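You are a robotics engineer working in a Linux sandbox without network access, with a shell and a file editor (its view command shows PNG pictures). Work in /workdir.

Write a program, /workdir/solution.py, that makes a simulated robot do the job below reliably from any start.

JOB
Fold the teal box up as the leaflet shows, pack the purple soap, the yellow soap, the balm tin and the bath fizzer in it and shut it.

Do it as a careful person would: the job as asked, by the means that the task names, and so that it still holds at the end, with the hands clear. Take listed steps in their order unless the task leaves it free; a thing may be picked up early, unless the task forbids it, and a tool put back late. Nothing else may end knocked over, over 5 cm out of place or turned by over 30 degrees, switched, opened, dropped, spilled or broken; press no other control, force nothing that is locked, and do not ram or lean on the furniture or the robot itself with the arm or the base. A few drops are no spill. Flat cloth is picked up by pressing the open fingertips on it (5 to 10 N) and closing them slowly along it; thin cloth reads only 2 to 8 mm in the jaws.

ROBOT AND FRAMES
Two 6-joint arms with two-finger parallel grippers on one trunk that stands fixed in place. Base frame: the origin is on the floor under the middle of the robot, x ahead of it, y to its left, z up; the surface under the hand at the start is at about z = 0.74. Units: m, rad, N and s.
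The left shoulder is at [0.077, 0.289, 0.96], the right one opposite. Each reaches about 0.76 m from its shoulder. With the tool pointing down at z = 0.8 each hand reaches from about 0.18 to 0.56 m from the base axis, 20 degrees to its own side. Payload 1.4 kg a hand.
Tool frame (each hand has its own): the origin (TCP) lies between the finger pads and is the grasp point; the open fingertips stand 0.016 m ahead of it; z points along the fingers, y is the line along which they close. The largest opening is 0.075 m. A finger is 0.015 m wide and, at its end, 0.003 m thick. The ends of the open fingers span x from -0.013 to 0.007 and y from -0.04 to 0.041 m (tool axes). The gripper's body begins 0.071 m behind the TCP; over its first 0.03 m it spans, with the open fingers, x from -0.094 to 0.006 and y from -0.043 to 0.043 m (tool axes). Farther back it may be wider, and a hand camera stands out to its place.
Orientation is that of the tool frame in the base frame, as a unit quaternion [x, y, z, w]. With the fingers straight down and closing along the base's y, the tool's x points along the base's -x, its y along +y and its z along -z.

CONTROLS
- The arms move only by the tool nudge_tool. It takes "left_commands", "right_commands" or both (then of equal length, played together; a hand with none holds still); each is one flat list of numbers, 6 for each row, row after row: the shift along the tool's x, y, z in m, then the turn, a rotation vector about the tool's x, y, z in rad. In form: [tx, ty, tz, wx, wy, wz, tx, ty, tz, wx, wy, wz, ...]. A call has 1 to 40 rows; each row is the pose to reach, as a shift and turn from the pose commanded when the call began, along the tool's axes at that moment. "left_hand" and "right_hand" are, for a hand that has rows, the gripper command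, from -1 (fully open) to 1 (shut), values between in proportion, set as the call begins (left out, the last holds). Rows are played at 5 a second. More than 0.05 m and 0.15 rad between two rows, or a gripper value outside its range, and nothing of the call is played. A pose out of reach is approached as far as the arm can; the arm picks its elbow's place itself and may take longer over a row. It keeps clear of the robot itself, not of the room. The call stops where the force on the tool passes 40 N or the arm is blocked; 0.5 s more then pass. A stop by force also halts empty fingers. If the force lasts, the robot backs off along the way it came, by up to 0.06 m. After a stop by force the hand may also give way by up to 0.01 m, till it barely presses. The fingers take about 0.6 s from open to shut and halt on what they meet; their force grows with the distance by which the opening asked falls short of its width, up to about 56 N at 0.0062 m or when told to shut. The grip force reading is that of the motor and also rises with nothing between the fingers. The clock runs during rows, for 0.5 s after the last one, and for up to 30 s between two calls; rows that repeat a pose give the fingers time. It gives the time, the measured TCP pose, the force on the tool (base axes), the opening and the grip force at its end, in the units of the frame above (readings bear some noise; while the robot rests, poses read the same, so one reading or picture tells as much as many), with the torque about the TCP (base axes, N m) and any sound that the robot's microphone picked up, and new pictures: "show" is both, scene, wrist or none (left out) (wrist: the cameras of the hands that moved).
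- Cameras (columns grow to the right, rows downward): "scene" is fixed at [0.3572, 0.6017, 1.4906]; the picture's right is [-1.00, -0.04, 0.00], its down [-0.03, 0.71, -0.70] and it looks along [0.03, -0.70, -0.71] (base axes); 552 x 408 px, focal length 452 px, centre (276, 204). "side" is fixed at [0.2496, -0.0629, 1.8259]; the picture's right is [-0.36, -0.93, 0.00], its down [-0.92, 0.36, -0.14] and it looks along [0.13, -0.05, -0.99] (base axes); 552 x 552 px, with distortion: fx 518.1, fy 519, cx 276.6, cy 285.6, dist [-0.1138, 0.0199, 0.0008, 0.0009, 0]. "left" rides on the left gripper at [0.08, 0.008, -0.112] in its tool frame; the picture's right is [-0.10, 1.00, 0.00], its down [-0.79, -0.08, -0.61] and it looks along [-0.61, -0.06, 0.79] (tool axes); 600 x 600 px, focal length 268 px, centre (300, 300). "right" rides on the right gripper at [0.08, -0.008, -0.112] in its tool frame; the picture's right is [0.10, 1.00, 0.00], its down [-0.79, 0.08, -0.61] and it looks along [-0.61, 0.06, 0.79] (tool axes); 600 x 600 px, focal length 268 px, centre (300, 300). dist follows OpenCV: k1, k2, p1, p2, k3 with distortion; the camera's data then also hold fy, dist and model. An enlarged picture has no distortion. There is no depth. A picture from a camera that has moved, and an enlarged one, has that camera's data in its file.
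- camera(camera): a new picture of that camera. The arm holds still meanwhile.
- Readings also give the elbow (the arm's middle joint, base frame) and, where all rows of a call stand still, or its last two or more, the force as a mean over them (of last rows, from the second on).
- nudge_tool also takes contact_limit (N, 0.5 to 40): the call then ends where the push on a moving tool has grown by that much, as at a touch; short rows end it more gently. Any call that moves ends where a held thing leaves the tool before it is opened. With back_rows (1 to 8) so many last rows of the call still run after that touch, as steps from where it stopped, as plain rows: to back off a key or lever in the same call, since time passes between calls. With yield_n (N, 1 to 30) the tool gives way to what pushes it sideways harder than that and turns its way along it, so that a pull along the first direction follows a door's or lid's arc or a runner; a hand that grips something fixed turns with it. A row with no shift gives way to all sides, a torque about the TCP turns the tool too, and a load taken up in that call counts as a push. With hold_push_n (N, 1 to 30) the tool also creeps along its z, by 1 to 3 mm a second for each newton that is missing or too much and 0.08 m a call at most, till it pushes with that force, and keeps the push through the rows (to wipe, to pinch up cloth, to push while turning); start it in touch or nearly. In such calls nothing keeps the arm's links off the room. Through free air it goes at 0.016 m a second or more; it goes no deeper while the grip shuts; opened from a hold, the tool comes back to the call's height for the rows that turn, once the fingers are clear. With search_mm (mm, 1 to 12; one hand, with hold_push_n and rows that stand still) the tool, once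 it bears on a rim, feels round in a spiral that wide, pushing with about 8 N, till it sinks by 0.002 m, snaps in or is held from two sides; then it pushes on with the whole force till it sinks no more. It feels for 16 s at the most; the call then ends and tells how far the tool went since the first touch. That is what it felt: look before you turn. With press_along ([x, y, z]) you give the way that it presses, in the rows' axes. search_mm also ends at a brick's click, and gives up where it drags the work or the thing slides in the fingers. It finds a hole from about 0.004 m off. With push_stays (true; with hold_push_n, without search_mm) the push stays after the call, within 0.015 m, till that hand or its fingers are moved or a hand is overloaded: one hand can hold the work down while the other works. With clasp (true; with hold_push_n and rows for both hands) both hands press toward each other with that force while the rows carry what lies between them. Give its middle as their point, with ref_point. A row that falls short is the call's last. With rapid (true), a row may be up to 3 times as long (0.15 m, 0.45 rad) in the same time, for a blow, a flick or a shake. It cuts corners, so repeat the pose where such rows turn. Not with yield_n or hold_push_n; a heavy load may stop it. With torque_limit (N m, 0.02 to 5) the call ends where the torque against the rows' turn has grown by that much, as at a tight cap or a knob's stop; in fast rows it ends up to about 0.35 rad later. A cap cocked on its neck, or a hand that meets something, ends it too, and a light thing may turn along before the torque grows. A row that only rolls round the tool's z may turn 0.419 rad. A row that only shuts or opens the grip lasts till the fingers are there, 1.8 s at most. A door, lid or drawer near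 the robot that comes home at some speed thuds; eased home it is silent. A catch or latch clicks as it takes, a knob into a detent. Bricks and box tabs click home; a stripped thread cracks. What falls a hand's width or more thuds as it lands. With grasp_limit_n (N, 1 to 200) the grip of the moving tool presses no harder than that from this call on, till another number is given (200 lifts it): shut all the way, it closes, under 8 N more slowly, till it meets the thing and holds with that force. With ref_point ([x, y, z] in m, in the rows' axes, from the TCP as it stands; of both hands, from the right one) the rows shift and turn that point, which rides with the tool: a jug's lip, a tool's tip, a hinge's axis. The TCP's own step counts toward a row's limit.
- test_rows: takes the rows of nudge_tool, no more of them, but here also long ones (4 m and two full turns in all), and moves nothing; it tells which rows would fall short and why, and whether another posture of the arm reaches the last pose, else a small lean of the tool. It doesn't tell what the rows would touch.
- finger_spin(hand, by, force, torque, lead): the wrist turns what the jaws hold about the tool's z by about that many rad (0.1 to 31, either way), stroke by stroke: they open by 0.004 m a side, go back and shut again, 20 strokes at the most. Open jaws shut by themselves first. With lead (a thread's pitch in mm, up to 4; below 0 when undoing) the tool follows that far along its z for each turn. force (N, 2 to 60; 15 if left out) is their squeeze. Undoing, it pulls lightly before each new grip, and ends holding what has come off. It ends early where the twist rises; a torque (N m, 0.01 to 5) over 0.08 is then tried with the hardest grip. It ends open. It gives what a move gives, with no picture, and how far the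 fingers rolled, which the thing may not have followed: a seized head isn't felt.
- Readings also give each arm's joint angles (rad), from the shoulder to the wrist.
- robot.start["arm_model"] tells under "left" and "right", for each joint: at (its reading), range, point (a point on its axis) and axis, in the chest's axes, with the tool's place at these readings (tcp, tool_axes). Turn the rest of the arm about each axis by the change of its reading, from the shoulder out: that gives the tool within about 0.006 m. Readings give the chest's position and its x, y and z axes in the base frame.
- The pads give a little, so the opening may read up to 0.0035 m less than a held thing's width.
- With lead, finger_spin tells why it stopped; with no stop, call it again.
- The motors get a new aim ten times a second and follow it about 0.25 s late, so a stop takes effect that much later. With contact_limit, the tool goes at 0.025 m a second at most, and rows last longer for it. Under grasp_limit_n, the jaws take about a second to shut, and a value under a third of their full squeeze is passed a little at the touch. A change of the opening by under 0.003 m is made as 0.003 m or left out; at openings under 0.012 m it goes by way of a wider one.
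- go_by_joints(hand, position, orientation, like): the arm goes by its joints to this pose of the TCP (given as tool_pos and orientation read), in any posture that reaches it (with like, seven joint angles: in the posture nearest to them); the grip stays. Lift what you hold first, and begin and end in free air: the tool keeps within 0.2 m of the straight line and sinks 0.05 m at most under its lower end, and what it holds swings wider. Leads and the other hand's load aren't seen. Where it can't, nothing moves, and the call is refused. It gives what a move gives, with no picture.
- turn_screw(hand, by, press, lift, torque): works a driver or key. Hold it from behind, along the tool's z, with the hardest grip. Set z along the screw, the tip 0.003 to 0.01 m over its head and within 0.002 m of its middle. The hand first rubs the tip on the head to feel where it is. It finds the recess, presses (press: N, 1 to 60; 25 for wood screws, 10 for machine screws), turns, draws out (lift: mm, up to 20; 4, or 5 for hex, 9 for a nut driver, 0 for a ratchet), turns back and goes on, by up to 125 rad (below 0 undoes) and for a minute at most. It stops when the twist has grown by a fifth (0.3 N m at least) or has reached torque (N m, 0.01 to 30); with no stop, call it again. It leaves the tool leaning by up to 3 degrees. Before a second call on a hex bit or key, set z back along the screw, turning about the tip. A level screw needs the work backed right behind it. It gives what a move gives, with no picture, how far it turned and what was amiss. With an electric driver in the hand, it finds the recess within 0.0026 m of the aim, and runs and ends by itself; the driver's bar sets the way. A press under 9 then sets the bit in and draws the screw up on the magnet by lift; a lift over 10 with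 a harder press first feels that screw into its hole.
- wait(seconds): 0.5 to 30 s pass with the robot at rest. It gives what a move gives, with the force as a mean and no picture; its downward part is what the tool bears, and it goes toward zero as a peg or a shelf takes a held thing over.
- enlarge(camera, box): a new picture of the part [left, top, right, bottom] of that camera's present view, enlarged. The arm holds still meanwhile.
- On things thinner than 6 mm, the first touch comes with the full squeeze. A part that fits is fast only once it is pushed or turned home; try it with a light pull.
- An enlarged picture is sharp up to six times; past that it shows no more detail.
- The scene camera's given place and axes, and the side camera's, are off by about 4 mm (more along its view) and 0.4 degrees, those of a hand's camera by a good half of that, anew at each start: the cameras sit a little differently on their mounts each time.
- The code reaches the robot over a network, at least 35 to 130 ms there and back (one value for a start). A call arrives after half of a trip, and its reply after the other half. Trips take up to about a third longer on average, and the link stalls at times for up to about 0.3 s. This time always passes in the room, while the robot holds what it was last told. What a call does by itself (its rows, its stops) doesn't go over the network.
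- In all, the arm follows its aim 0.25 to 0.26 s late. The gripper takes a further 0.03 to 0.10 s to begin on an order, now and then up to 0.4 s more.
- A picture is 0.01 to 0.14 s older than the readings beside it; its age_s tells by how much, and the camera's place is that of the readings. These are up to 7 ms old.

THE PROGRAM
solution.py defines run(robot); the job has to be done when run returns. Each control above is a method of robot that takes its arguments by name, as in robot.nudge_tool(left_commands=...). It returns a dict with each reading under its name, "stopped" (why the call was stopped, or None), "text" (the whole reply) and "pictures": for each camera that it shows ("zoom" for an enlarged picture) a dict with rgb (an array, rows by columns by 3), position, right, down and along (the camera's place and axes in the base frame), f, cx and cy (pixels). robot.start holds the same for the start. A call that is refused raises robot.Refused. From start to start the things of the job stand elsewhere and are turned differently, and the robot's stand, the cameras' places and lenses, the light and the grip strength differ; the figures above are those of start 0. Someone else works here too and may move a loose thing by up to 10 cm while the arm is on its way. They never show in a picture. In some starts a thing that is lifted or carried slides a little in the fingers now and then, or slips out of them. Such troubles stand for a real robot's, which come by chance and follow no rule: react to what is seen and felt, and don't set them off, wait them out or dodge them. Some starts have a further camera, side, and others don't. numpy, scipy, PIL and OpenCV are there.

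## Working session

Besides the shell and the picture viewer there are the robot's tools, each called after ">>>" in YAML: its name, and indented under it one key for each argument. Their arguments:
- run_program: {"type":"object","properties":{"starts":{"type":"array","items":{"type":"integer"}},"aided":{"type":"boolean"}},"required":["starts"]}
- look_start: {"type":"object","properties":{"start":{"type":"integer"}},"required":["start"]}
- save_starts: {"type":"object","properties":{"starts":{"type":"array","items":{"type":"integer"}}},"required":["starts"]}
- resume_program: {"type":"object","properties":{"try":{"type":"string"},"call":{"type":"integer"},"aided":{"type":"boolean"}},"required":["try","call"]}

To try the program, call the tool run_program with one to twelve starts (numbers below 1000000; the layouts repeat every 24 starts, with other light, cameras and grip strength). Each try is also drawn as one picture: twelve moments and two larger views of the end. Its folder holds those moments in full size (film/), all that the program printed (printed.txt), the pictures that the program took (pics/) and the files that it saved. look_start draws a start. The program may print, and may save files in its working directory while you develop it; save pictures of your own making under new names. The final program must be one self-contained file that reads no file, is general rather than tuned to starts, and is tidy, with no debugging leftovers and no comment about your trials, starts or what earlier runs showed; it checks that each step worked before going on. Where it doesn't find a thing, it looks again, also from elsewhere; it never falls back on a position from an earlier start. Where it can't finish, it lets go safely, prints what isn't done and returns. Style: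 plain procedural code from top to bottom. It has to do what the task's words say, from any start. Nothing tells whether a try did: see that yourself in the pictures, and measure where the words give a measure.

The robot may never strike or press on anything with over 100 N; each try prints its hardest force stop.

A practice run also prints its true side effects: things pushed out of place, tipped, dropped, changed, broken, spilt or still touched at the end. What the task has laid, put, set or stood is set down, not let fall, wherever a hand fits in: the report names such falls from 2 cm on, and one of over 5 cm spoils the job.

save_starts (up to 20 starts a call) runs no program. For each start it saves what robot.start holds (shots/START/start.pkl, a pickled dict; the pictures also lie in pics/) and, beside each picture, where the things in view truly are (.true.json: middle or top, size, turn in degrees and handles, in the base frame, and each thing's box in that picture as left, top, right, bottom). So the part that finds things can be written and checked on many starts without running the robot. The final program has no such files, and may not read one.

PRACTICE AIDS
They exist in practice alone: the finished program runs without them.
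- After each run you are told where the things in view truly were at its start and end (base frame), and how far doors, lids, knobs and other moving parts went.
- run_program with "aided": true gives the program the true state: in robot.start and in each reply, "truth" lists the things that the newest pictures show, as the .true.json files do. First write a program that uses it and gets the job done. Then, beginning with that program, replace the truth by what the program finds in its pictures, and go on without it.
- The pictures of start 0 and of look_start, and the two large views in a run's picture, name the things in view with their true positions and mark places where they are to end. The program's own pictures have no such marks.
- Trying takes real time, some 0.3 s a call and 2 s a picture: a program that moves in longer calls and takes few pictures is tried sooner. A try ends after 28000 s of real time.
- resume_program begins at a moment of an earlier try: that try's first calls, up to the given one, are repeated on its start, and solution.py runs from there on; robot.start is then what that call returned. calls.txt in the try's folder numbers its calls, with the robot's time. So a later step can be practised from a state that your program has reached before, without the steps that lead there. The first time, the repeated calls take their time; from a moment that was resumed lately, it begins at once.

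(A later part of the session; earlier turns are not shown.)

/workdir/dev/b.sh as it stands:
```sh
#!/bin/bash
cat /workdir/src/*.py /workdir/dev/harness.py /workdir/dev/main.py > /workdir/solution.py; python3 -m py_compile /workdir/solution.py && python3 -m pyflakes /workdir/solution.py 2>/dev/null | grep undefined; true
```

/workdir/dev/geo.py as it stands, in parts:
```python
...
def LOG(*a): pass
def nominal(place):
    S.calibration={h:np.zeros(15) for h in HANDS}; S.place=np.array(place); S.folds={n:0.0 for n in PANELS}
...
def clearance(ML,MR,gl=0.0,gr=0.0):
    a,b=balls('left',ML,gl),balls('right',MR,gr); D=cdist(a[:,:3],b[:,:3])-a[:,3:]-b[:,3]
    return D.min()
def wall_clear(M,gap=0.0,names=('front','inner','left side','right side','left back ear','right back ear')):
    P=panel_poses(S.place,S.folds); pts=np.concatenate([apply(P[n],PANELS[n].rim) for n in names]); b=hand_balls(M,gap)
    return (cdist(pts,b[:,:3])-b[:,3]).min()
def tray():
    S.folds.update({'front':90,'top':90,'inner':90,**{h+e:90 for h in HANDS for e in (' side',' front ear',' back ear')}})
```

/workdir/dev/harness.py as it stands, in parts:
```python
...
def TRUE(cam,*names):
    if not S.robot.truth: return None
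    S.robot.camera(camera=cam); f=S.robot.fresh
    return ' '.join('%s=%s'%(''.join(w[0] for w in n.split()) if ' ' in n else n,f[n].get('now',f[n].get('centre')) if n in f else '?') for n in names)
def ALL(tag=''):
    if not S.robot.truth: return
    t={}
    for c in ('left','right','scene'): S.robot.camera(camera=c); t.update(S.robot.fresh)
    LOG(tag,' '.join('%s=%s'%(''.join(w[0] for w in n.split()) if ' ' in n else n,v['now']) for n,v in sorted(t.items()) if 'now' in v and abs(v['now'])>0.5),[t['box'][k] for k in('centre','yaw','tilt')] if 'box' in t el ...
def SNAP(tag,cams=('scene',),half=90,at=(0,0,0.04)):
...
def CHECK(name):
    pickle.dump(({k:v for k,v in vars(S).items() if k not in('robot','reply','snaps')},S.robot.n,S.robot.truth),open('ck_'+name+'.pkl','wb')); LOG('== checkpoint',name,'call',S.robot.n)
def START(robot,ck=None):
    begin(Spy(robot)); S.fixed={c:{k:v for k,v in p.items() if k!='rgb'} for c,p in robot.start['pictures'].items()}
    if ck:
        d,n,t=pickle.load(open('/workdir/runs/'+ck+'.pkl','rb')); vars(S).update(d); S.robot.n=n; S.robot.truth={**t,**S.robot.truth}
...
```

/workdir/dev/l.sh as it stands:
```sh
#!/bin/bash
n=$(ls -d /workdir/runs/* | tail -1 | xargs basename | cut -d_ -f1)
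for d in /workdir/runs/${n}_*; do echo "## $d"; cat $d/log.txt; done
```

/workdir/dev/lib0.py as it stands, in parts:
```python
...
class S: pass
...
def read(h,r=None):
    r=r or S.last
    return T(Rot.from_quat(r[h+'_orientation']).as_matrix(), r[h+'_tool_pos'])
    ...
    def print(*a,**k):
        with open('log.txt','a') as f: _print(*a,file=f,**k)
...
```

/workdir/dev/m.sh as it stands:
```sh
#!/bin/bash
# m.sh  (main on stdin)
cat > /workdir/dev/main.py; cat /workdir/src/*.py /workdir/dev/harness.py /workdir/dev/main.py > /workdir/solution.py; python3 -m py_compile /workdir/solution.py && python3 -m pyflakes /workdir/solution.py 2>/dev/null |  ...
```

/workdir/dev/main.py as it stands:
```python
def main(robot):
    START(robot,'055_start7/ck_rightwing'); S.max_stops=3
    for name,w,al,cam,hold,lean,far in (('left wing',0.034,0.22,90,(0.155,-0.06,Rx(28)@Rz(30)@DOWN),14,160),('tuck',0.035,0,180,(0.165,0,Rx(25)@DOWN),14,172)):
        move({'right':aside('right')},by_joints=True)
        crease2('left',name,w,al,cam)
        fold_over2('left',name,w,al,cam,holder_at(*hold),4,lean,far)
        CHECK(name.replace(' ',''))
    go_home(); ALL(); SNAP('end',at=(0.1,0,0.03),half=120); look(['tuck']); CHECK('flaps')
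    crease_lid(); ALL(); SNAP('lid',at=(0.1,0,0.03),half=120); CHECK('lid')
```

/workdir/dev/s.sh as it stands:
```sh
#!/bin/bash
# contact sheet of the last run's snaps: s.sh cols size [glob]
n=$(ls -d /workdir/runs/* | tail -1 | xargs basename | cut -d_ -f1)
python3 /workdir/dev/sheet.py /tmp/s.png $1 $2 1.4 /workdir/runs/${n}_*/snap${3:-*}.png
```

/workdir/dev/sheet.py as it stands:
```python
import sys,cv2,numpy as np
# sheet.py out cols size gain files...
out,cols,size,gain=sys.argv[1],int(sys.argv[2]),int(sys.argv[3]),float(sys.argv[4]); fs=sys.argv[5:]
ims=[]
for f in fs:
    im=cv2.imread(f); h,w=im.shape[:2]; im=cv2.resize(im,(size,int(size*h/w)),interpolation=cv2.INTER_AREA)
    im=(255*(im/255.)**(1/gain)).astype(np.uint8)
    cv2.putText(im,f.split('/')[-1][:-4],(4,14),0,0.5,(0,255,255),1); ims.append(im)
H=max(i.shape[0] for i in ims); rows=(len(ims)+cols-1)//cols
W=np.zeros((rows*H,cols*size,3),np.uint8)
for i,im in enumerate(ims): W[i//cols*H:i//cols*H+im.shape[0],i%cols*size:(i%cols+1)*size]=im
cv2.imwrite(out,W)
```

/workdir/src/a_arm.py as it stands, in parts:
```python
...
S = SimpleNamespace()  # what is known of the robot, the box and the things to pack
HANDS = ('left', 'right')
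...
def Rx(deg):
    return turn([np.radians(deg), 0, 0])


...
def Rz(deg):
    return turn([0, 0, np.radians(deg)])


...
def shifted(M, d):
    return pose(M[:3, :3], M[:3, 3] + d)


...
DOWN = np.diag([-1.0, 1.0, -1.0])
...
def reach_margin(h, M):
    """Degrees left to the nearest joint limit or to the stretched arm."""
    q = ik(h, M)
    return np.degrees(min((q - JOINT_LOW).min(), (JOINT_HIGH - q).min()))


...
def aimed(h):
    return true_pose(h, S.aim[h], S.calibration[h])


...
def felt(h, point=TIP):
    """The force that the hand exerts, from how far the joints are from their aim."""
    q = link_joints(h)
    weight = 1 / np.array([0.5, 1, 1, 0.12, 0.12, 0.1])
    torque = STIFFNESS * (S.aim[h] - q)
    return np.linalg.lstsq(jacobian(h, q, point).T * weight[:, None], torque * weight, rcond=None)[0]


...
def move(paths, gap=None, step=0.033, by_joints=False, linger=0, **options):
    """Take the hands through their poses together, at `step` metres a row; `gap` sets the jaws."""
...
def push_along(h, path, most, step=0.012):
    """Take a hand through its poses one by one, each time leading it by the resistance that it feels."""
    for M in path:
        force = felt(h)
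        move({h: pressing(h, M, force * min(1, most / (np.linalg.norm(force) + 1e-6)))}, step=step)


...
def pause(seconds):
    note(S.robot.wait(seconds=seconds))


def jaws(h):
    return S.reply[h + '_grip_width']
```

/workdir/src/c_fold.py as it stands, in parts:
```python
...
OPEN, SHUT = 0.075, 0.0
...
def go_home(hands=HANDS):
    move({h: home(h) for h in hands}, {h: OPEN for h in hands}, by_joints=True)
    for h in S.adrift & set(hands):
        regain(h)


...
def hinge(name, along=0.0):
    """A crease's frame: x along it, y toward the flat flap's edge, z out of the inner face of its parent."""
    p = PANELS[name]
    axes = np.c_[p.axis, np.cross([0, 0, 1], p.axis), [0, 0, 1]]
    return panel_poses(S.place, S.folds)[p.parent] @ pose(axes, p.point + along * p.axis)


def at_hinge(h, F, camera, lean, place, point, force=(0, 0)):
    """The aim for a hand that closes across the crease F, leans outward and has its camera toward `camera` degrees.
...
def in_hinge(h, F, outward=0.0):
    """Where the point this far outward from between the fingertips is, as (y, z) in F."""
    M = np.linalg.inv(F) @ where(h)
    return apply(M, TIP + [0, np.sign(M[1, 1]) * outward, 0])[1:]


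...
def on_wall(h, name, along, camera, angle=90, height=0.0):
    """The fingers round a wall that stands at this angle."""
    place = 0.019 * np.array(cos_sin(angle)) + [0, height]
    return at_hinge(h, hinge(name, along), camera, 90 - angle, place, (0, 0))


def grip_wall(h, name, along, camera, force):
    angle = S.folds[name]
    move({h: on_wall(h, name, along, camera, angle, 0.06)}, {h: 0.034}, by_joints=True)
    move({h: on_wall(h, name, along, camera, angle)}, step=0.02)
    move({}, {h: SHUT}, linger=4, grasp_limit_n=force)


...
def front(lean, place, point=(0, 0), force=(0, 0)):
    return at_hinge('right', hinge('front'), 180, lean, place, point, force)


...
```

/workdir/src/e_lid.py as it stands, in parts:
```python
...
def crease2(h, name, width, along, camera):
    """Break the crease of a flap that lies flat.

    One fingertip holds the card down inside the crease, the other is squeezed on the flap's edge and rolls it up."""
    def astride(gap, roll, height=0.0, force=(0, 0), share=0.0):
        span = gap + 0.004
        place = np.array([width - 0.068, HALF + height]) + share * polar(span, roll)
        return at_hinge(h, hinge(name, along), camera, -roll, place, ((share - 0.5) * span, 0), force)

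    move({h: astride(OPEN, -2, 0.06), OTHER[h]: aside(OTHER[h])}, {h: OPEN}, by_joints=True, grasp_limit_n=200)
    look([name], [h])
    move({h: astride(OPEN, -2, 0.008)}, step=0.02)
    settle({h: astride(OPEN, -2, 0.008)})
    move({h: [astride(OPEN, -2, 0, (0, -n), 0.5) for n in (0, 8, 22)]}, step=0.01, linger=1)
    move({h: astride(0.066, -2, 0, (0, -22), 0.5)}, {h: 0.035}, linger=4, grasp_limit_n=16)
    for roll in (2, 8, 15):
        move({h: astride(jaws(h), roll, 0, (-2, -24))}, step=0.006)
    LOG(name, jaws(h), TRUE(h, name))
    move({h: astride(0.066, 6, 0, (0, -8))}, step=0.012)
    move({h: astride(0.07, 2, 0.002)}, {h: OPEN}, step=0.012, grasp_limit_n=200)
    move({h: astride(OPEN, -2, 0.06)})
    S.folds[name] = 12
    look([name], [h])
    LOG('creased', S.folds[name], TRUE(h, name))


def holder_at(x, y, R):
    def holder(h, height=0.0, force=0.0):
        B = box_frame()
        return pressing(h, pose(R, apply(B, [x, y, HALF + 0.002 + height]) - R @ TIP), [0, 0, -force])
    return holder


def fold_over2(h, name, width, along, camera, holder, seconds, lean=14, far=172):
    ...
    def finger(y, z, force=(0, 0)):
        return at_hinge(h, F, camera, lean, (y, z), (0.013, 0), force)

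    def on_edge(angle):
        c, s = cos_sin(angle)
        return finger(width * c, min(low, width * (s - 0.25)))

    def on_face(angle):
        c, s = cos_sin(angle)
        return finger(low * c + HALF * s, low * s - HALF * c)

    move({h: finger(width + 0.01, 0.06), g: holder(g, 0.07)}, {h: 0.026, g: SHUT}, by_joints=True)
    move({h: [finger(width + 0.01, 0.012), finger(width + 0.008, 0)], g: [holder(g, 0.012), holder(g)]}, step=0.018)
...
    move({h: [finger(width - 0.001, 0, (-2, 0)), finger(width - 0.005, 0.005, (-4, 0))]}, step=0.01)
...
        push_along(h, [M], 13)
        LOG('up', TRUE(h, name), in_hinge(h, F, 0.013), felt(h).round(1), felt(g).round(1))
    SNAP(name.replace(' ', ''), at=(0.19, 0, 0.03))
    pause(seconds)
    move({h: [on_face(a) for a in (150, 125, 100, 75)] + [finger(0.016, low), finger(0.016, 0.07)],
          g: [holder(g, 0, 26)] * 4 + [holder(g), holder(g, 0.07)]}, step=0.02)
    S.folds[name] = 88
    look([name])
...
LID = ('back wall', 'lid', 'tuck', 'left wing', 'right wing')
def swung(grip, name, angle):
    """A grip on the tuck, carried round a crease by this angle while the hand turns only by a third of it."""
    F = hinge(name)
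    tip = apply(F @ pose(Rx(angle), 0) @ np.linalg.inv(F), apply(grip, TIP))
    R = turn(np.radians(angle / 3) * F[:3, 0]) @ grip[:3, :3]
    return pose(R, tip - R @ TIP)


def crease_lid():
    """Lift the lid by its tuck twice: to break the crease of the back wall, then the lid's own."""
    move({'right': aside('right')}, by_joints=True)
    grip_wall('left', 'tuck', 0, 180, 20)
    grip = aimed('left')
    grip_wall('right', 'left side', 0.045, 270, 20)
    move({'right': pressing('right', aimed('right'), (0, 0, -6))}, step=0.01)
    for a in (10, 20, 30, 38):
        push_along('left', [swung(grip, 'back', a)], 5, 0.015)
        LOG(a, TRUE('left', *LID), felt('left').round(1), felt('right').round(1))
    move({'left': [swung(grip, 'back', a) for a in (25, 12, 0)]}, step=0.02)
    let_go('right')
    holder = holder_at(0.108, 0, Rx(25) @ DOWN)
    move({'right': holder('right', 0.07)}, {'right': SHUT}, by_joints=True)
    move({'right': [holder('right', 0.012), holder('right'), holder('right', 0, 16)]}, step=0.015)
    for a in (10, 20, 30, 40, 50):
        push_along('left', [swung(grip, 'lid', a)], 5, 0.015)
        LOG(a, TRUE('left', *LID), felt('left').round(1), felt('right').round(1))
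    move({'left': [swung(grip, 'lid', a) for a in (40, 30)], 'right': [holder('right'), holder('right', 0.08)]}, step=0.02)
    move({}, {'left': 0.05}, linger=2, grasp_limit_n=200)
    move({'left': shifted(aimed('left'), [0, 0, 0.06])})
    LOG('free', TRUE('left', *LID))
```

>>> resume_program:
  try: "055_start7"
  call: 530
  aided: true

```text
start 7: the program ran to its end; ended at 803 s after 112 calls; force stops 0; side effects: gift box flap is still touched; gift box left side is still touched; picture: runs/056_start7/film.png
truly, at the start (base frame, m): teal box middle [0.338, -0.02, 0.741], turned -121.0 degrees; purple soap middle [0.295, 0.186, 0.751], turned -87.0 degrees; teal box inside top [0.339, -0.021, 0.743], turned -121.0 degrees; yellow soap middle [0.467, -0.314, 0.751], turned 113.0 degrees; balm tin middle [0.441, 0.221, 0.75], turned -100.0 degrees; bath fizzer middle [0.371, -0.275, 0.752], turned 64.0 degrees; teal box wall top middle [0.232, 0.043, 0.741], turned to -0.0 degrees (shut 90.0, open 0.0); teal box front wall middle [0.253, 0.031, 0.741], turned to -0.0 degrees (shut 90.0, open 0.0); teal box inner wall middle [0.211, 0.056, 0.741], turned to 0.0 degrees (shut 90.0, open 0.0); teal box left front ear middle [0.31, 0.128, 0.741], turned to -0.0 degrees (shut 90.0, open 0.0); teal box left side middle [0.396, 0.077, 0.741], turned to 0.0 degrees (shut 90.0, open 0.0); teal box right front ear middle [0.193, -0.065, 0.741], turned to -0.0 degrees (shut 90.0, open 0.0); teal box right side middle [0.279, -0.117, 0.741], turned to 0.0 degrees (shut 90.0, open 0.0); teal box right back ear middle [0.363, -0.167, 0.741], turned to 0.0 degrees (shut 90.0, open 0.0); teal box back wall middle [0.422, -0.071, 0.741],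 turned to -0.0 degrees (shut 90.0, open 0.0); teal box left back ear middle [0.479, 0.026, 0.741], turned to 0.0 degrees (shut 90.0, open 0.0)
truly, at the end (base frame, m): teal box middle [0.369, -0.057, 0.742], turned -4.0 degrees; purple soap middle [0.335, -0.019, 0.754], turned -4.0 degrees; teal box inside top [0.369, -0.055, 0.743], turned -4.0 degrees; yellow soap middle [0.406, -0.077, 0.754], turned 176.0 degrees; balm tin middle [0.415, -0.023, 0.753], turned -82.0 degrees; bath fizzer middle [0.328, -0.074, 0.755], turned 54.0 degrees; teal box lid flap middle [0.387, 0.192, 0.809], turned to 91.0 degrees (shut 90.0, open 0.0); teal box left side middle [0.277, -0.05, 0.763], turned to 88.8 degrees (shut 90.0, open 0.0); teal box left back ear middle [0.307, 0.023, 0.763], turned to 85.3 degrees (shut 90.0, open 0.0); teal box lid middle [0.383, 0.13, 0.77], turned to 8.3 degrees (shut 90.0, open 0.0); teal box back wall middle [0.376, 0.041, 0.745], turned to 9.5 degrees (shut 90.0, open 0.0); teal box right lid wing middle [0.469, 0.121, 0.787], turned to 90.9 degrees (shut 90.0, open 0.0); teal box left lid wing middle [0.281, 0.139, 0.777], turned to 20.0 degrees (shut 90.0, open 0.0); teal box wall top middle [0.363, -0.13, 0.785], turned to 88.2 degrees (shut 90.0, open 0.0); teal box front wall middle [0.363, -0.133, 0.763], turned to 89.3 degrees (shut 90.0, open 0.0); teal box right back ear middle [0.442, 0.013, 0.763], turned to 85.2 degrees (shut 90.0, open 0.0)
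truly, parts that move: teal box wall top turns from 90 (shut) to 0 (open) degrees: -0 at the start, -0 to 88.2 on the way, 88.2 at the end; teal box front wall turns from 90 (shut) to 0 (open) degrees: -0 at the start, -0 to 89.3 on the way, 89.3 at the end; teal box inner wall turns from 90 (shut) to 0 (open) degrees: 0 at the start, 0 to 90.8 on the way, 90.8 at the end; teal box left front ear turns from 90 (shut) to 0 (open) degrees: -0 at the start, -0 to -0 on the way, -0 at the end; teal box left side turns from 90 (shut) to 0 (open) degrees: 0 at the start, 0 to 89.2 on the way, 88.8 at the end; teal box right front ear turns from 90 (shut) to 0 (open) degrees: -0 at the start, -0 to -0 on the way, -0 at the end; teal box right side turns from 90 (shut) to 0 (open) degrees: 0 at the start, 0 to 89.1 on the way, 89.1 at the end; teal box right back ear turns from 90 (shut) to 0 (open) degrees: 0 at the start, 0 to 85.2 on the way, 85.2 at the end
```

```bash
cd /workdir; dev/l.sh; dev/s.sh 2 500
```

```text
## /workdir/runs/056_start7
693 left wing 0.062 lw=34.6
698 creased 9.283 lw=10.4
708 up lw=28.3 [0.0273 0.0115] [ 4.4  1.5 -0.1] [  1.1  -0.9 -24.8]
709 up lw=36.9 [0.0224 0.0171] [4.2 1.6 1.4] [  1.2  -0.9 -24.8]
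710 up lw=45.1 [0.0175 0.0214] [ 5.9  1.4 -0.7] [  1.1  -0.9 -24.7]
712 up lw=41.1 [0.0184 0.0183] [ 9.1  1.7 -2.6] [  1.   -1.1 -24.7]
713 up lw=39.8 [0.0139 0.0176] [11.4  1.4 -2.3] [  1.   -1.  -24.7]
714 up lw=42.0 [0.0079 0.0188] [13.6  0.6 -3. ] [  0.9  -0.9 -24.9]
715 up lw=40.0 [0.0041 0.018 ] [15.  -0.4 -4.5] [  0.6  -0.8 -25.1]
716 up lw=34.5 [0.0044 0.015 ] [15.5 -0.9 -7.1] [  0.5  -0.8 -25.2]
717 up lw=22.8 [0.007  0.0085] [15.1 -1.1 -7.2] [  0.5  -0.7 -25.2]
718 up lw=19.4 [0.0068 0.0053] [15.4 -1.  -8.6] [  0.5  -0.7 -25.2]
727 set left wing 19.973 [ 0.3696 -0.0521  1.4862] lw=20.0
727 == checkpoint leftwing call 577
747 tuck 0.059 tuck=34.4
752 creased 10.252 tuck=13.0
762 up tuck=32.6 [0.0285 0.0121] [-0.6 -4.1  0.2] [  0.9  -1.3 -24.3]
763 up tuck=47.5 [0.0232 0.0194] [-0.5 -4.7  0.1] [  0.9  -1.3 -24.3]
764 up tuck=66.6 [0.0134 0.0252] [-0.3 -5.2 -1.6] [  0.9  -1.3 -24.3]
765 up tuck=86.5 [0.0031 0.0258] [-0.1 -5.5 -3.1] [  0.9  -1.2 -24.4]
766 up tuck=101.8 [-0.0047  0.0251] [ 0.2 -5.2 -3.5] [  1.   -1.2 -24.4]
767 up tuck=111.8 [-0.009   0.0231] [ 0.5 -5.1 -4.1] [  0.9  -1.2 -24.4]
768 up tuck=126.2 [-0.0148  0.0203] [ 0.6 -4.7 -4. ] [  1.   -1.2 -24.4]
769 up tuck=139.7 [-0.0194  0.0166] [ 0.9 -4.2 -4.2] [  0.9  -1.3 -24.3]
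770 up tuck=152.8 [-0.0225  0.0119] [ 1.3 -3.7 -4.3] [  1.   -1.2 -24.4]
771 up tuck=165.3 [-0.0245  0.0069] [ 1.6 -3.1 -4.7] [  1.   -1.2 -24.4]
780 set tuck 101.732 [ 0.3701 -0.0591  1.4902] tuck=96.4
780 == checkpoint tuck call 624
783  fw=89.3 iw=90.8 lbe=85.3 ls=89.1 lw=20.0 rs=89.1 tuck=96.4 wt=88.2 [[0.371, -0.059, 0.741], -4.0, 0]
783 !!LOOK True 0.97 [332, 238] call 631
783 == checkpoint flaps call 631
802 10 bw=6.8 lid=5.6 tuck=93.8 lw=20.0 rw=90.9 [ 0.3 -1.1 -0.1] [-0.2 -0.3 -4.5]
802 !!STOP 642 None ['pproached as far as the arm can: row 2 (row 2: the arm would meet the other arm; short by 0.004 m and 0.0 rad)']
803 NAP('lid',at=(0.1,0,0.03),half=120); CHECK('lid')
    ~~~~~~~~~~^^
  File "solution.py", line 1302, in crease_lid
    push_along('left', [swung(grip, 'back', a)], 5, 0.015)
    ~~~~~~~~~~^^^^^^^^^^^^^^^^^^^^^^^^^^^^^^^^^^^^^^^^^^^^
  File "solution.py", line 237, in push_along
    move({h: pressing(h, M, force * min(1, most / (np.linalg.norm(force) + 1e-6)))}, step=step)
    ~~~~^^^^^^^^^^^^^^^^^^^^^^^^^^^^^^^^^^^^^^^^^^^^^^^^^^^^^^^^^^^^^^^^^^^^^^^^^^^^^^^^^^^^^^^
  File "solution.py", line 217, in move
    play_rows({h: r + r[-1:] * linger for h, r in rows.items()}, gap, options)
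    ~~~~~~~~~^^^^^^^^^^^^^^^^^^^^^^^^^^^^^^^^^^^^^^^^^^^^^^^^^^^^^^^^^^^^^^^^^
  File "solution.py", line 1374, in play_rows
    _play(rows, gap, options)
    ~~~~~^^^^^^^^^^^^^^^^^^^^
  File "solution.py", line 199, in play_rows
    raise Failed('a move was cut short')
<run_path>.Failed: a move was cut short
```

```bash
cd /workdir; python3 - <<'EOF'
p='src/e_lid.py'; s=open(p).read()
s=s.replace("for roll in (2, 8, 15):","for roll in (2, 8, 14, 19, 23):")
s=s.replace("""    LOG(name, jaws(h), TRUE(h, name))
    move({h: astride(0.066, 6, 0, (0, -8))}, step=0.012)""","""        LOG(name, roll, jaws(h), TRUE(h, name))
    move({h: astride(0.064, 10, 0, (0, -8))}, step=0.012)""")
s=s.replace("S.folds[name] = 12","S.folds[name] = 18")
s=s.replace("return finger(width * c, min(low, width * (s - 0.25)))","return finger(width * c, width * s - 0.008)")
s=s.replace("""    move({h: finger(width, -0.0005), g: holder(g, 0, 26)}, step=0.012)
    move({h: [finger(width - 0.001, 0, (-2, 0)), finger(width - 0.005, 0.005, (-4, 0))]}, step=0.01)
    for M in [on_edge(a) for a in (40, 55, 70)] + [on_face(a) for a in np.linspace(85, far, 7)]:""","""    move({h: finger(width, -0.0005), g: holder(g, 0, 26)}, step=0.012)
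    move({h: [finger(width - 0.002, 0, (-2, 0)), finger(width - 0.005, 0.006, (-4, 1))]}, step=0.01)
    for M in [on_edge(a) for a in (42, 56, 70, 84)] + [on_face(a) for a in np.linspace(100, far, 5)]:""")
a=s.index("    grip_wall('right', 'left side', 0.045"); b=s.index("    move({'left': [swung(grip, 'lid', a) for a in (40, 30)]")
s=s[:a]+"""    for name, x, lean, angles in (('back', 0.071, 14, (12, 24, 34, 40)), ('lid', 0.108, 24, (12, 24, 36, 46, 52))):
        holder = holder_at(x, 0, Rx(lean) @ DOWN)
        move({'right': holder('right', 0.06 if name == 'back' else 0.025), 'left': grip}, {'right': SHUT}, by_joints=True)
        move({'right': [holder('right', 0.012), holder('right'), holder('right', 0, 16)]}, step=0.015)
        for a in angles:
            push_along('left', [swung(grip, name, a)], 5, 0.015)
            LOG(a, TRUE('left', *LID), felt('left').round(1), felt('right').round(1))
        if name == 'back':
            move({'left': [swung(grip, name, a) for a in (25, 12, 4)]}, step=0.02)
            move({'right': [holder('right'), holder('right', 0.02)]}, step=0.015)
"""+s[b:]
s=s.replace("np.radians(angle / 3)","np.radians(angle / 4)")
open(p,'w').write(s)
EOF
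cat > /tmp/g1.py <<'EOF'
exec(open('/workdir/dev/geo.py').read())
nominal((0.376,-0.058,np.pi/2)); tray(); S.folds['tuck']=97
grip=on_wall('left','tuck',0,180,97)
for name,x,lean,a in (('back',0.071,14,40),('lid',0.108,24,52)):
  for c in (180,150,210):
    H=holder_at(x,0,Rx(lean)@Rz(c-180)@DOWN); print(name,c,clearance(swung(grip,name,a),H('right')),clearance(swung(grip,name,a-10),H('right',0.04)),wall_clear(H('right')),reach_margin('right',H('right')))
EOF
python3 /tmp/g1.py; dev/b.sh
```

```text
back 180 0.03514422785824743 0.02190662917186234 0.00613785728668071 51.10993658844384
back 150 0.05815767021605889 0.0453609312497113 0.01638418458993915 51.39745641494104
back 210 0.009514702816834253 0.00010779144945213814 0.006471380736582369 49.322454459654914
lid 180 0.009236059880295876 -0.007549561923746111 0.002246814606508965 60.38023248160091
lid 150 0.031126912665350642 0.015572958900026121 0.0017032815350567143 48.83977328512372
lid 210 -0.014484162161748103 -0.02718677407812716 0.0274022551575994 58.56117900651487
```

>>> resume_program:
  try: "055_start7"
  call: 530
  aided: true

```text
start 7: the program ran to its end; ended at 821 s after 138 calls; force stops 0; side effects: gift box back is still touched; gift box flap is still touched; picture: runs/057_start7/film.png
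truly, at the start (base frame, m): teal box middle [0.338, -0.02, 0.741], turned -121.0 degrees; purple soap middle [0.295, 0.186, 0.751], turned -87.0 degrees; teal box inside top [0.339, -0.021, 0.743], turned -121.0 degrees; yellow soap middle [0.467, -0.314, 0.751], turned 113.0 degrees; balm tin middle [0.441, 0.221, 0.75], turned -100.0 degrees; bath fizzer middle [0.371, -0.275, 0.752], turned 64.0 degrees; teal box wall top middle [0.232, 0.043, 0.741], turned to -0.0 degrees (shut 90.0, open 0.0); teal box front wall middle [0.253, 0.031, 0.741], turned to -0.0 degrees (shut 90.0, open 0.0); teal box inner wall middle [0.211, 0.056, 0.741], turned to 0.0 degrees (shut 90.0, open 0.0); teal box left front ear middle [0.31, 0.128, 0.741], turned to -0.0 degrees (shut 90.0, open 0.0); teal box left side middle [0.396, 0.077, 0.741], turned to 0.0 degrees (shut 90.0, open 0.0); teal box right front ear middle [0.193, -0.065, 0.741], turned to -0.0 degrees (shut 90.0, open 0.0); teal box right side middle [0.279, -0.117, 0.741], turned to 0.0 degrees (shut 90.0, open 0.0); teal box right back ear middle [0.363, -0.167, 0.741], turned to 0.0 degrees (shut 90.0, open 0.0); teal box back wall middle [0.422, -0.071, 0.741], turned to -0.0 degrees (shut 90.0, open 0.0); teal box left back ear middle [0.479, 0.026, 0.741], turned to 0.0 degrees (shut 90.0, open 0.0)
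truly, at the end (base frame, m): teal box middle [0.377, -0.071, 0.741], turned 1.0 degrees; purple soap middle [0.339, -0.036, 0.754], turned 2.0 degrees; teal box inside top [0.377, -0.07, 0.743], turned 1.0 degrees; yellow soap middle [0.416, -0.088, 0.754], turned -178.0 degrees; balm tin middle [0.42, -0.033, 0.753], turned -77.0 degrees; bath fizzer middle [0.338, -0.092, 0.755], turned 59.0 degrees; teal box lid flap middle [0.372, 0.154, 0.849], turned to 74.0 degrees (shut 90.0, open 0.0); teal box back wall middle [0.375, 0.027, 0.743], turned to 4.1 degrees (shut 90.0, open 0.0); teal box left back ear middle [0.308, 0.002, 0.763], turned to 85.3 degrees (shut 90.0, open 0.0); teal box right back ear middle [0.443, 0.005, 0.763], turned to 85.2 degrees (shut 90.0, open 0.0); teal box lid middle [0.374, 0.105, 0.789], turned to 33.8 degrees (shut 90.0, open 0.0); teal box left lid wing middle [0.286, 0.095, 0.803], turned to 88.7 degrees (shut 90.0, open 0.0); teal box right lid wing middle [0.46, 0.099, 0.803], turned to 90.8 degrees (shut 90.0, open 0.0); teal box left side middle [0.285, -0.073, 0.763], turned to 89.1 degrees (shut 90.0, open 0.0); teal box right side middle [0.469, -0.069, 0.763], turned to 89.1 degrees (shut 90.0, open 0.0); teal box inner wall middle [0.379, -0.141, 0.764], turned to 90.8 degrees (shut 90.0, open 0.0)
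truly, parts that move: teal box wall top turns from 90 (shut) to 0 (open) degrees: -0 at the start, -0 to 88.2 on the way, 88.2 at the end; teal box front wall turns from 90 (shut) to 0 (open) degrees: -0 at the start, -0 to 89.3 on the way, 89.3 at the end; teal box inner wall turns from 90 (shut) to 0 (open) degrees: 0 at the start, 0 to 90.8 on the way, 90.8 at the end; teal box left front ear turns from 90 (shut) to 0 (open) degrees: -0 at the start, -0 to -0 on the way, -0 at the end; teal box left side turns from 90 (shut) to 0 (open) degrees: 0 at the start, 0 to 89.1 on the way, 89.1 at the end; teal box right front ear turns from 90 (shut) to 0 (open) degrees: -0 at the start, -0 to -0 on the way, -0 at the end; teal box right side turns from 90 (shut) to 0 (open) degrees: 0 at the start, 0 to 89.1 on the way, 89.1 at the end; teal box right back ear turns from 90 (shut) to 0 (open) degrees: 0 at the start, 0 to 85.2 on the way, 85.2 at the end
```

```bash
cd /workdir; dev/l.sh; dev/s.sh 2 500
```

```text
## /workdir/runs/057_start7
689 left wing 2 0.063 lw=9.6
691 left wing 8 0.062 lw=19.5
692 left wing 14 0.06 lw=31.5
694 left wing 19 0.049 lw=35.2
696 left wing 23 0.034 lw=15.8
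700 creased 15.538 lw=15.6
711 up lw=36.2 [0.024 0.014] [3.4 0.7 1.2] [  0.9  -1.1 -24.8]
712 up lw=44.1 [0.021 0.019] [3.5 1.  2.7] [  0.9  -1.1 -24.8]
713 up lw=58.4 [0.0142 0.0245] [4.4 1.4 2.4] [  0.9  -1.1 -24.8]
714 up lw=76.0 [0.0045 0.0289] [5.8 1.7 0.1] [  0.9  -1.1 -24.8]
715 up lw=88.6 [-0.0023  0.0242] [ 7.1  1.4 -2.5] [  0.9  -1.1 -24.8]
716 up lw=115.2 [-0.013   0.0221] [ 6.   0.6 -1. ] [  0.9  -1.1 -24.8]
717 up lw=127.2 [-0.0173  0.0197] [ 5.4 -0.1 -1.2] [  1.   -1.1 -24.8]
718 up lw=139.4 [-0.0212  0.0165] [ 5.  -0.8 -1.3] [  0.9  -1.1 -24.8]
719 up lw=152.5 [-0.0246  0.0121] [ 4.7 -1.4 -2.3] [  1.   -1.1 -24.8]
728 set left wing 94.939 [ 0.3756 -0.0598  1.5764] lw=88.7
728 == checkpoint leftwing call 581
745 tuck 2 0.064 tuck=8.6
747 tuck 8 0.064 tuck=20.4
749 tuck 14 0.062 tuck=33.1
751 tuck 19 0.058 tuck=41.6
752 tuck 23 0.054 tuck=46.9
756 creased 14.377 tuck=17.1
767 up tuck=42.0 [0.024  0.0132] [ 0.8 -2.7  1.7] [  0.9  -1.2 -24.6]
768 up tuck=50.9 [0.0202 0.0181] [ 1.1 -2.5  3.1] [  0.9  -1.2 -24.6]
769 up tuck=67.5 [0.0125 0.0246] [ 1.3 -2.6  3. ] [  0.9  -1.2 -24.7]
770 up tuck=77.7 [0.0062 0.0271] [ 1.5 -3.1  2. ] [  0.9  -1.2 -24.6]
771 up tuck=88.9 [0.0005 0.0275] [ 1.9 -4.5 -1.5] [  0.9  -1.2 -24.6]
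772 up tuck=115.0 [-0.0111  0.0238] [ 2.3 -4.6 -2.8] [  0.9  -1.2 -24.6]
772 up tuck=134.4 [-0.0185  0.0187] [ 2.5 -4.1 -3.2] [  0.9  -1.2 -24.6]
774 up tuck=151.4 [-0.0234  0.0128] [ 2.4 -3.4 -3.1] [  0.9  -1.2 -24.6]
774 up tuck=164.6 [-0.0259  0.0075] [ 2.3 -2.8 -3.8] [  0.9  -1.2 -24.6]
783 set tuck 93.816 [ 0.3748 -0.0722  1.569 ] tuck=96.3
783 == checkpoint tuck call 632
786  fw=89.3 iw=90.8 lbe=85.3 ls=89.1 lw=88.7 rw=90.8 tuck=96.3 wt=88.2 [[0.377, -0.07, 0.741], 1.0, 0]
786 !!LOOK True 0.965 [335, 307] call 639
786 == checkpoint flaps call 639
802 12 bw=8.7 lid=7.1 tuck=86.4 lw=88.7 rw=90.8 [ 0.1 -0.8  0.8] [  0.7  -0.8 -14.7]
803 24 bw=15.2 lid=12.8 tuck=77.7 lw=88.7 rw=90.8 [ 0.2 -1.6  0.6] [  0.7  -0.8 -14.7]
804 34 bw=24.4 lid=13.7 tuck=71.0 lw=88.7 rw=90.8 [ 0.1 -2.6 -0.1] [  0.7  -0.8 -14.7]
806 40 bw=30.5 lid=14.3 tuck=65.8 lw=88.7 rw=90.8 [ 0.  -3.4 -0.9] [  0.7  -0.8 -14.7]
815 12 bw=0.0 lid=12.7 tuck=89.4 lw=88.7 rw=90.8 [-0.  -1.   1.3] [  0.7  -0.4 -15.4]
816 24 bw=0.0 lid=25.0 tuck=81.1 lw=88.7 rw=90.8 [-0.1 -2.1  1.1] [  0.7  -0.5 -15.5]
817 36 bw=0.0 lid=37.6 tuck=72.1 lw=88.7 rw=90.8 [-0.3 -3.  -0.6] [  0.7  -0.5 -15.5]
818 46 bw=0.0 lid=46.9 tuck=66.3 lw=88.7 rw=90.8 [-0.5 -4.1 -1.9] [  0.7  -0.4 -15.5]
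820 52 bw=-0.0 lid=53.3 tuck=60.9 lw=88.7 rw=90.8 [-0.8 -4.7 -3.6] [  0.7  -0.5 -15.5]
820 !!STOP 668 None ['roached as far as the arm can: row 4 (row 4: the arm would meet the other arm; short by 0.004 m and 0.017 rad)']
821    try: main(robot)
         ~~~~^^^^^^^
  File "solution.py", line 1391, in main
    crease_lid(); ALL(); SNAP('lid',at=(0.1,0,0.03),half=120); CHECK('lid')
    ~~~~~~~~~~^^
  File "solution.py", line 1309, in crease_lid
    move({'left': [swung(grip, 'lid', a) for a in (40, 30)], 'right': [holder('right'), holder('right', 0.08)]}, step=0.02)
    ~~~~^^^^^^^^^^^^^^^^^^^^^^^^^^^^^^^^^^^^^^^^^^^^^^^^^^^^^^^^^^^^^^^^^^^^^^^^^^^^^^^^^^^^^^^^^^^^^^^^^^^^^^^^^^^^^^^^^^^
  File "solution.py", line 217, in move
    play_rows({h: r + r[-1:] * linger for h, r in rows.items()}, gap, options)
    ~~~~~~~~~^^^^^^^^^^^^^^^^^^^^^^^^^^^^^^^^^^^^^^^^^^^^^^^^^^^^^^^^^^^^^^^^^
  File "solution.py", line 1371, in play_rows
    _play(rows, gap, options)
    ~~~~~^^^^^^^^^^^^^^^^^^^^
  File "solution.py", line 199, in play_rows
    raise Failed('a move was cut short')
<run_path>.Failed: a move was cut short
```

```bash
cd /workdir; python3 - <<'EOF'
p='src/e_lid.py'; s=open(p).read()
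s=s.replace("for roll in (2, 8, 14, 19, 23):","for roll in (2, 8, 14, 18):")
s=s.replace("holder = holder_at(x, 0, Rx(lean) @ DOWN)","holder = holder_at(x, 0, Rx(lean) @ Rz(-25) @ DOWN)").replace("('lid', 0.108, 24,","('lid', 0.11, 22,")
s=s.replace("""    move({'left': [swung(grip, 'lid', a) for a in (40, 30)], 'right': [holder('right'), holder('right', 0.08)]}, step=0.02)
    move({}, {'left': 0.05}, linger=2, grasp_limit_n=200)
    move({'left': shifted(aimed('left'), [0, 0, 0.06])})
""","""    move({'left': [swung(grip, 'lid', a) for a in (40, 30, 22)]}, step=0.02)
    move({'right': [holder('right'), holder('right', 0.01), shifted(holder('right', 0.07), [0, -0.03, 0])]}, step=0.02)
    move({}, {'left': 0.05}, linger=2, grasp_limit_n=200)
    move({'left': shifted(aimed('left'), [0, 0, 0.06])})
""")
s+='''

def shut_lid():
    """Get under the lid and push it over, while the right hand stands in front of the box as a stop."""
    F = hinge('back')

    def pusher(y, z, lean, force=(0, 0)):
        return at_hinge('left', F, 180, lean, (y, z), (0, 0), force)

    def stop(height, force=0):
        return front(35, (0.008, height), force=(0, -force))

    move({'left': pusher(0.23, 0.13, 45), 'right': stop(0.07)}, {h: SHUT for h in HANDS}, by_joints=True)
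    move({'left': [pusher(0.23, 0.04, 60), pusher(0.19, 0.032, 60), pusher(0.15, 0.032, 60)],
          'right': [stop(0.012), stop(0), stop(0, 12)]}, step=0.02)
    for y, z, lean in ((0.125, 0.05, 60), (0.095, 0.062, 60), (0.06, 0.067, 58), (0.025, 0.07, 52), (0, 0.074, 45),
                       (-0.02, 0.074, 38), (-0.032, 0.071, 30), (-0.042, 0.066, 24), (-0.052, 0.06, 18), (-0.062, 0.054, 12), (-0.075, 0.047, 8)):
        push_along('left', [pusher(y, z, lean)], 6, 0.015)
        LOG(y, TRUE('left', *LID), in_hinge('left', F), felt('left').round(1))
        if y in (0.095, 0, -0.042): SNAP('c', at=(0.03, 0, 0.05), half=100)
    for n in (5, 10, 16):
        move({'left': pusher(-0.085, 0.046, 5, (0, -n))}, step=0.01, linger=1)
        LOG(n, TRUE('left', *LID), in_hinge('left', F), felt('left').round(1))
    pause(3)
    move({'left': [pusher(-0.085, 0.048, 5), pusher(-0.085, 0.15, 5)], 'right': [stop(0), stop(0.1)]}, step=0.015)
'''
open(p,'w').write(s)
EOF
dev/m.sh <<'EOF'
def main(robot):
    START(robot,'057_start7/ck_flaps'); S.max_stops=3
    crease_lid(); ALL(); SNAP('lid',at=(0.1,0,0.03),half=120); CHECK('lid')
    shut_lid(); go_home(); ALL(); SNAP('end',half=100); pause(20); ALL()
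EOF
```

```text
(no output)
```

>>> resume_program:
  try: "057_start7"
  call: 639
  aided: true

```text
start 7: the program ran to its end; ended at 884 s after 81 calls; force stops 0; side effects: none; picture: runs/058_start7/film.png
truly, at the start (base frame, m): teal box middle [0.338, -0.02, 0.741], turned -121.0 degrees; purple soap middle [0.295, 0.186, 0.751], turned -87.0 degrees; teal box inside top [0.339, -0.021, 0.743], turned -121.0 degrees; yellow soap middle [0.467, -0.314, 0.751], turned 113.0 degrees; balm tin middle [0.441, 0.221, 0.75], turned -100.0 degrees; bath fizzer middle [0.371, -0.275, 0.752], turned 64.0 degrees; teal box wall top middle [0.232, 0.043, 0.741], turned to -0.0 degrees (shut 90.0, open 0.0); teal box front wall middle [0.253, 0.031, 0.741], turned to -0.0 degrees (shut 90.0, open 0.0); teal box inner wall middle [0.211, 0.056, 0.741], turned to 0.0 degrees (shut 90.0, open 0.0); teal box left front ear middle [0.31, 0.128, 0.741], turned to -0.0 degrees (shut 90.0, open 0.0); teal box left side middle [0.396, 0.077, 0.741], turned to 0.0 degrees (shut 90.0, open 0.0); teal box right front ear middle [0.193, -0.065, 0.741], turned to -0.0 degrees (shut 90.0, open 0.0); teal box right side middle [0.279, -0.117, 0.741], turned to 0.0 degrees (shut 90.0, open 0.0); teal box right back ear middle [0.363, -0.167, 0.741], turned to 0.0 degrees (shut 90.0, open 0.0); teal box back wall middle [0.422, -0.071, 0.741], turned to -0.0 degrees (shut 90.0, open 0.0); teal box left back ear middle [0.479, 0.026, 0.741], turned to 0.0 degrees (shut 90.0, open 0.0)
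truly, at the end (base frame, m): teal box middle [0.378, -0.083, 0.741], turned 2.0 degrees; purple soap middle [0.339, -0.048, 0.754], turned 2.0 degrees; teal box inside top [0.378, -0.081, 0.743], turned 2.0 degrees; yellow soap middle [0.416, -0.098, 0.754], turned -178.0 degrees; balm tin middle [0.42, -0.044, 0.753], turned -76.0 degrees; bath fizzer middle [0.338, -0.103, 0.755], turned 60.0 degrees; teal box lid flap middle [0.376, -0.005, 0.918], turned to 82.6 degrees (shut 90.0, open 0.0); teal box left lid wing middle [0.288, -0.002, 0.848], turned to 88.7 degrees (shut 90.0, open 0.0); teal box lid middle [0.375, 0.016, 0.846], turned to 43.4 degrees (shut 90.0, open 0.0); teal box wall top middle [0.38, -0.157, 0.785], turned to 88.2 degrees (shut 90.0, open 0.0); teal box left side middle [0.286, -0.086, 0.763], turned to 89.1 degrees (shut 90.0, open 0.0); teal box inner wall middle [0.38, -0.153, 0.764], turned to 90.9 degrees (shut 90.0, open 0.0); teal box front wall middle [0.38, -0.16, 0.763], turned to 89.3 degrees (shut 90.0, open 0.0); teal box left back ear middle [0.308, -0.01, 0.763], turned to 85.9 degrees (shut 90.0, open 0.0); teal box right lid wing middle [0.462, 0.002, 0.848], turned to 90.8 degrees (shut 90.0, open 0.0); teal box back wall middle [0.375, 0.007, 0.758], turned to 50.2 degrees (shut 90.0, open 0.0)
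truly, parts that move: teal box wall top turns from 90 (shut) to 0 (open) degrees: -0 at the start, -0 to 88.2 on the way, 88.2 at the end; teal box front wall turns from 90 (shut) to 0 (open) degrees: -0 at the start, -0 to 89.3 on the way, 89.3 at the end; teal box inner wall turns from 90 (shut) to 0 (open) degrees: 0 at the start, 0 to 90.9 on the way, 90.9 at the end; teal box left front ear turns from 90 (shut) to 0 (open) degrees: -0 at the start, -0 to -0 on the way, -0 at the end; teal box left side turns from 90 (shut) to 0 (open) degrees: 0 at the start, 0 to 89.1 on the way, 89.1 at the end; teal box right front ear turns from 90 (shut) to 0 (open) degrees: -0 at the start, -0 to -0 on the way, -0 at the end; teal box right side turns from 90 (shut) to 0 (open) degrees: 0 at the start, 0 to 89.1 on the way, 89.1 at the end; teal box right back ear turns from 90 (shut) to 0 (open) degrees: 0 at the start, 0 to 90.2 on the way, 90.2 at the end
```

```bash
cd /workdir; dev/l.sh | tail -n +10; dev/s.sh 3 440
```

```text
819 52 bw=-0.0 lid=53.8 tuck=60.1 lw=88.7 rw=90.8 [-0.5 -4.2 -3.4] [  0.5  -0.4 -15.4]
827 free bw=3.2 lid=20.4 tuck=83.8 lw=88.7 rw=90.8
827  bw=3.2 lbe=85.3 ls=89.1 lw=88.7 lid=20.4 rbe=85.2 rs=89.1 rw=90.8 tuck=83.8 wt=88.2 [[0.377, -0.071, 0.741], 1.0, 0]
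827 == checkpoint lid call 676
834 0.125 bw=9.9 lid=26.4 tuck=83.8 lw=88.7 rw=90.8 [0.1253 0.0507] [ 0.1 -0.4 -0.2]
836 0.095 bw=13.9 lid=33.2 tuck=83.8 lw=88.7 rw=90.8 [0.0958 0.0608] [-0.3 -0.4 -0.5]
837 0.06 bw=20.1 lid=38.8 tuck=83.8 lw=88.7 rw=90.8 [0.0632 0.0619] [-0.2 -1.3 -0.3]
839 0.025 bw=36.4 lid=51.1 tuck=83.8 lw=88.7 rw=90.8 [0.0291 0.0665] [ 0.2 -2.8 -0.8]
840 0 bw=61.6 lid=49.6 tuck=83.8 lw=88.7 rw=90.8 [-0.0022  0.0753] [-0.2 -1.5 -0.6]
841 -0.02 bw=76.0 lid=48.3 tuck=83.8 lw=88.7 rw=90.8 [-0.0216  0.0773] [-0.3 -1.  -1.4]
843 -0.032 bw=86.3 lid=48.3 tuck=83.8 lw=88.7 rw=90.8 [-0.035   0.0746] [-0.4 -0.3 -2.2]
844 -0.042 bw=90.6 lid=53.8 tuck=83.8 lw=88.7 rw=90.8 [-0.0426  0.0695] [-0.5 -0.2 -3.5]
846 -0.052 bw=90.6 lid=72.6 tuck=83.8 lw=88.7 rw=90.8 [-0.049   0.0579] [-0.7 -0.  -2.8]
847 -0.062 bw=90.6 lid=75.3 tuck=83.8 lw=88.7 rw=90.8 [-0.0504  0.0567] [-0.8 -1.9 -4.8]
848 -0.075 bw=90.7 lid=75.2 tuck=83.7 lw=88.7 rw=90.8 [-0.0517  0.0566] [-0.8 -5.8 -9.3]
850 5 bw=90.6 lid=75.3 tuck=83.5 lw=88.7 rw=90.8 [-0.0514  0.0565] [-0.4 -4.8 -9.8]
852 10 bw=90.6 lid=75.3 tuck=83.1 lw=88.7 rw=90.8 [-0.0506  0.0555] [ -0.5  -4.3 -14.7]
853 16 bw=90.6 lid=75.4 tuck=82.5 lw=88.7 rw=90.8 [-0.0498  0.0546] [ -0.7  -3.6 -20.5]
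857 !!LIMIT left joint 3 8.6 call 711 shut_lid
860 !!LIMIT left joint 4 3.7 call 712 go_home
862  bw=50.2 fw=89.3 iw=90.9 lbe=85.9 ls=89.1 lw=88.7 lid=43.4 rw=90.8 tuck=82.6 wt=88.2 [[0.378, -0.083, 0.741], 2.0, 0]
883  bw=50.2 fw=89.3 iw=90.9 lbe=85.9 ls=89.1 lw=88.7 lid=43.4 rw=90.8 tuck=82.6 wt=88.2 [[0.378, -0.083, 0.741], 2.0, 0]
```

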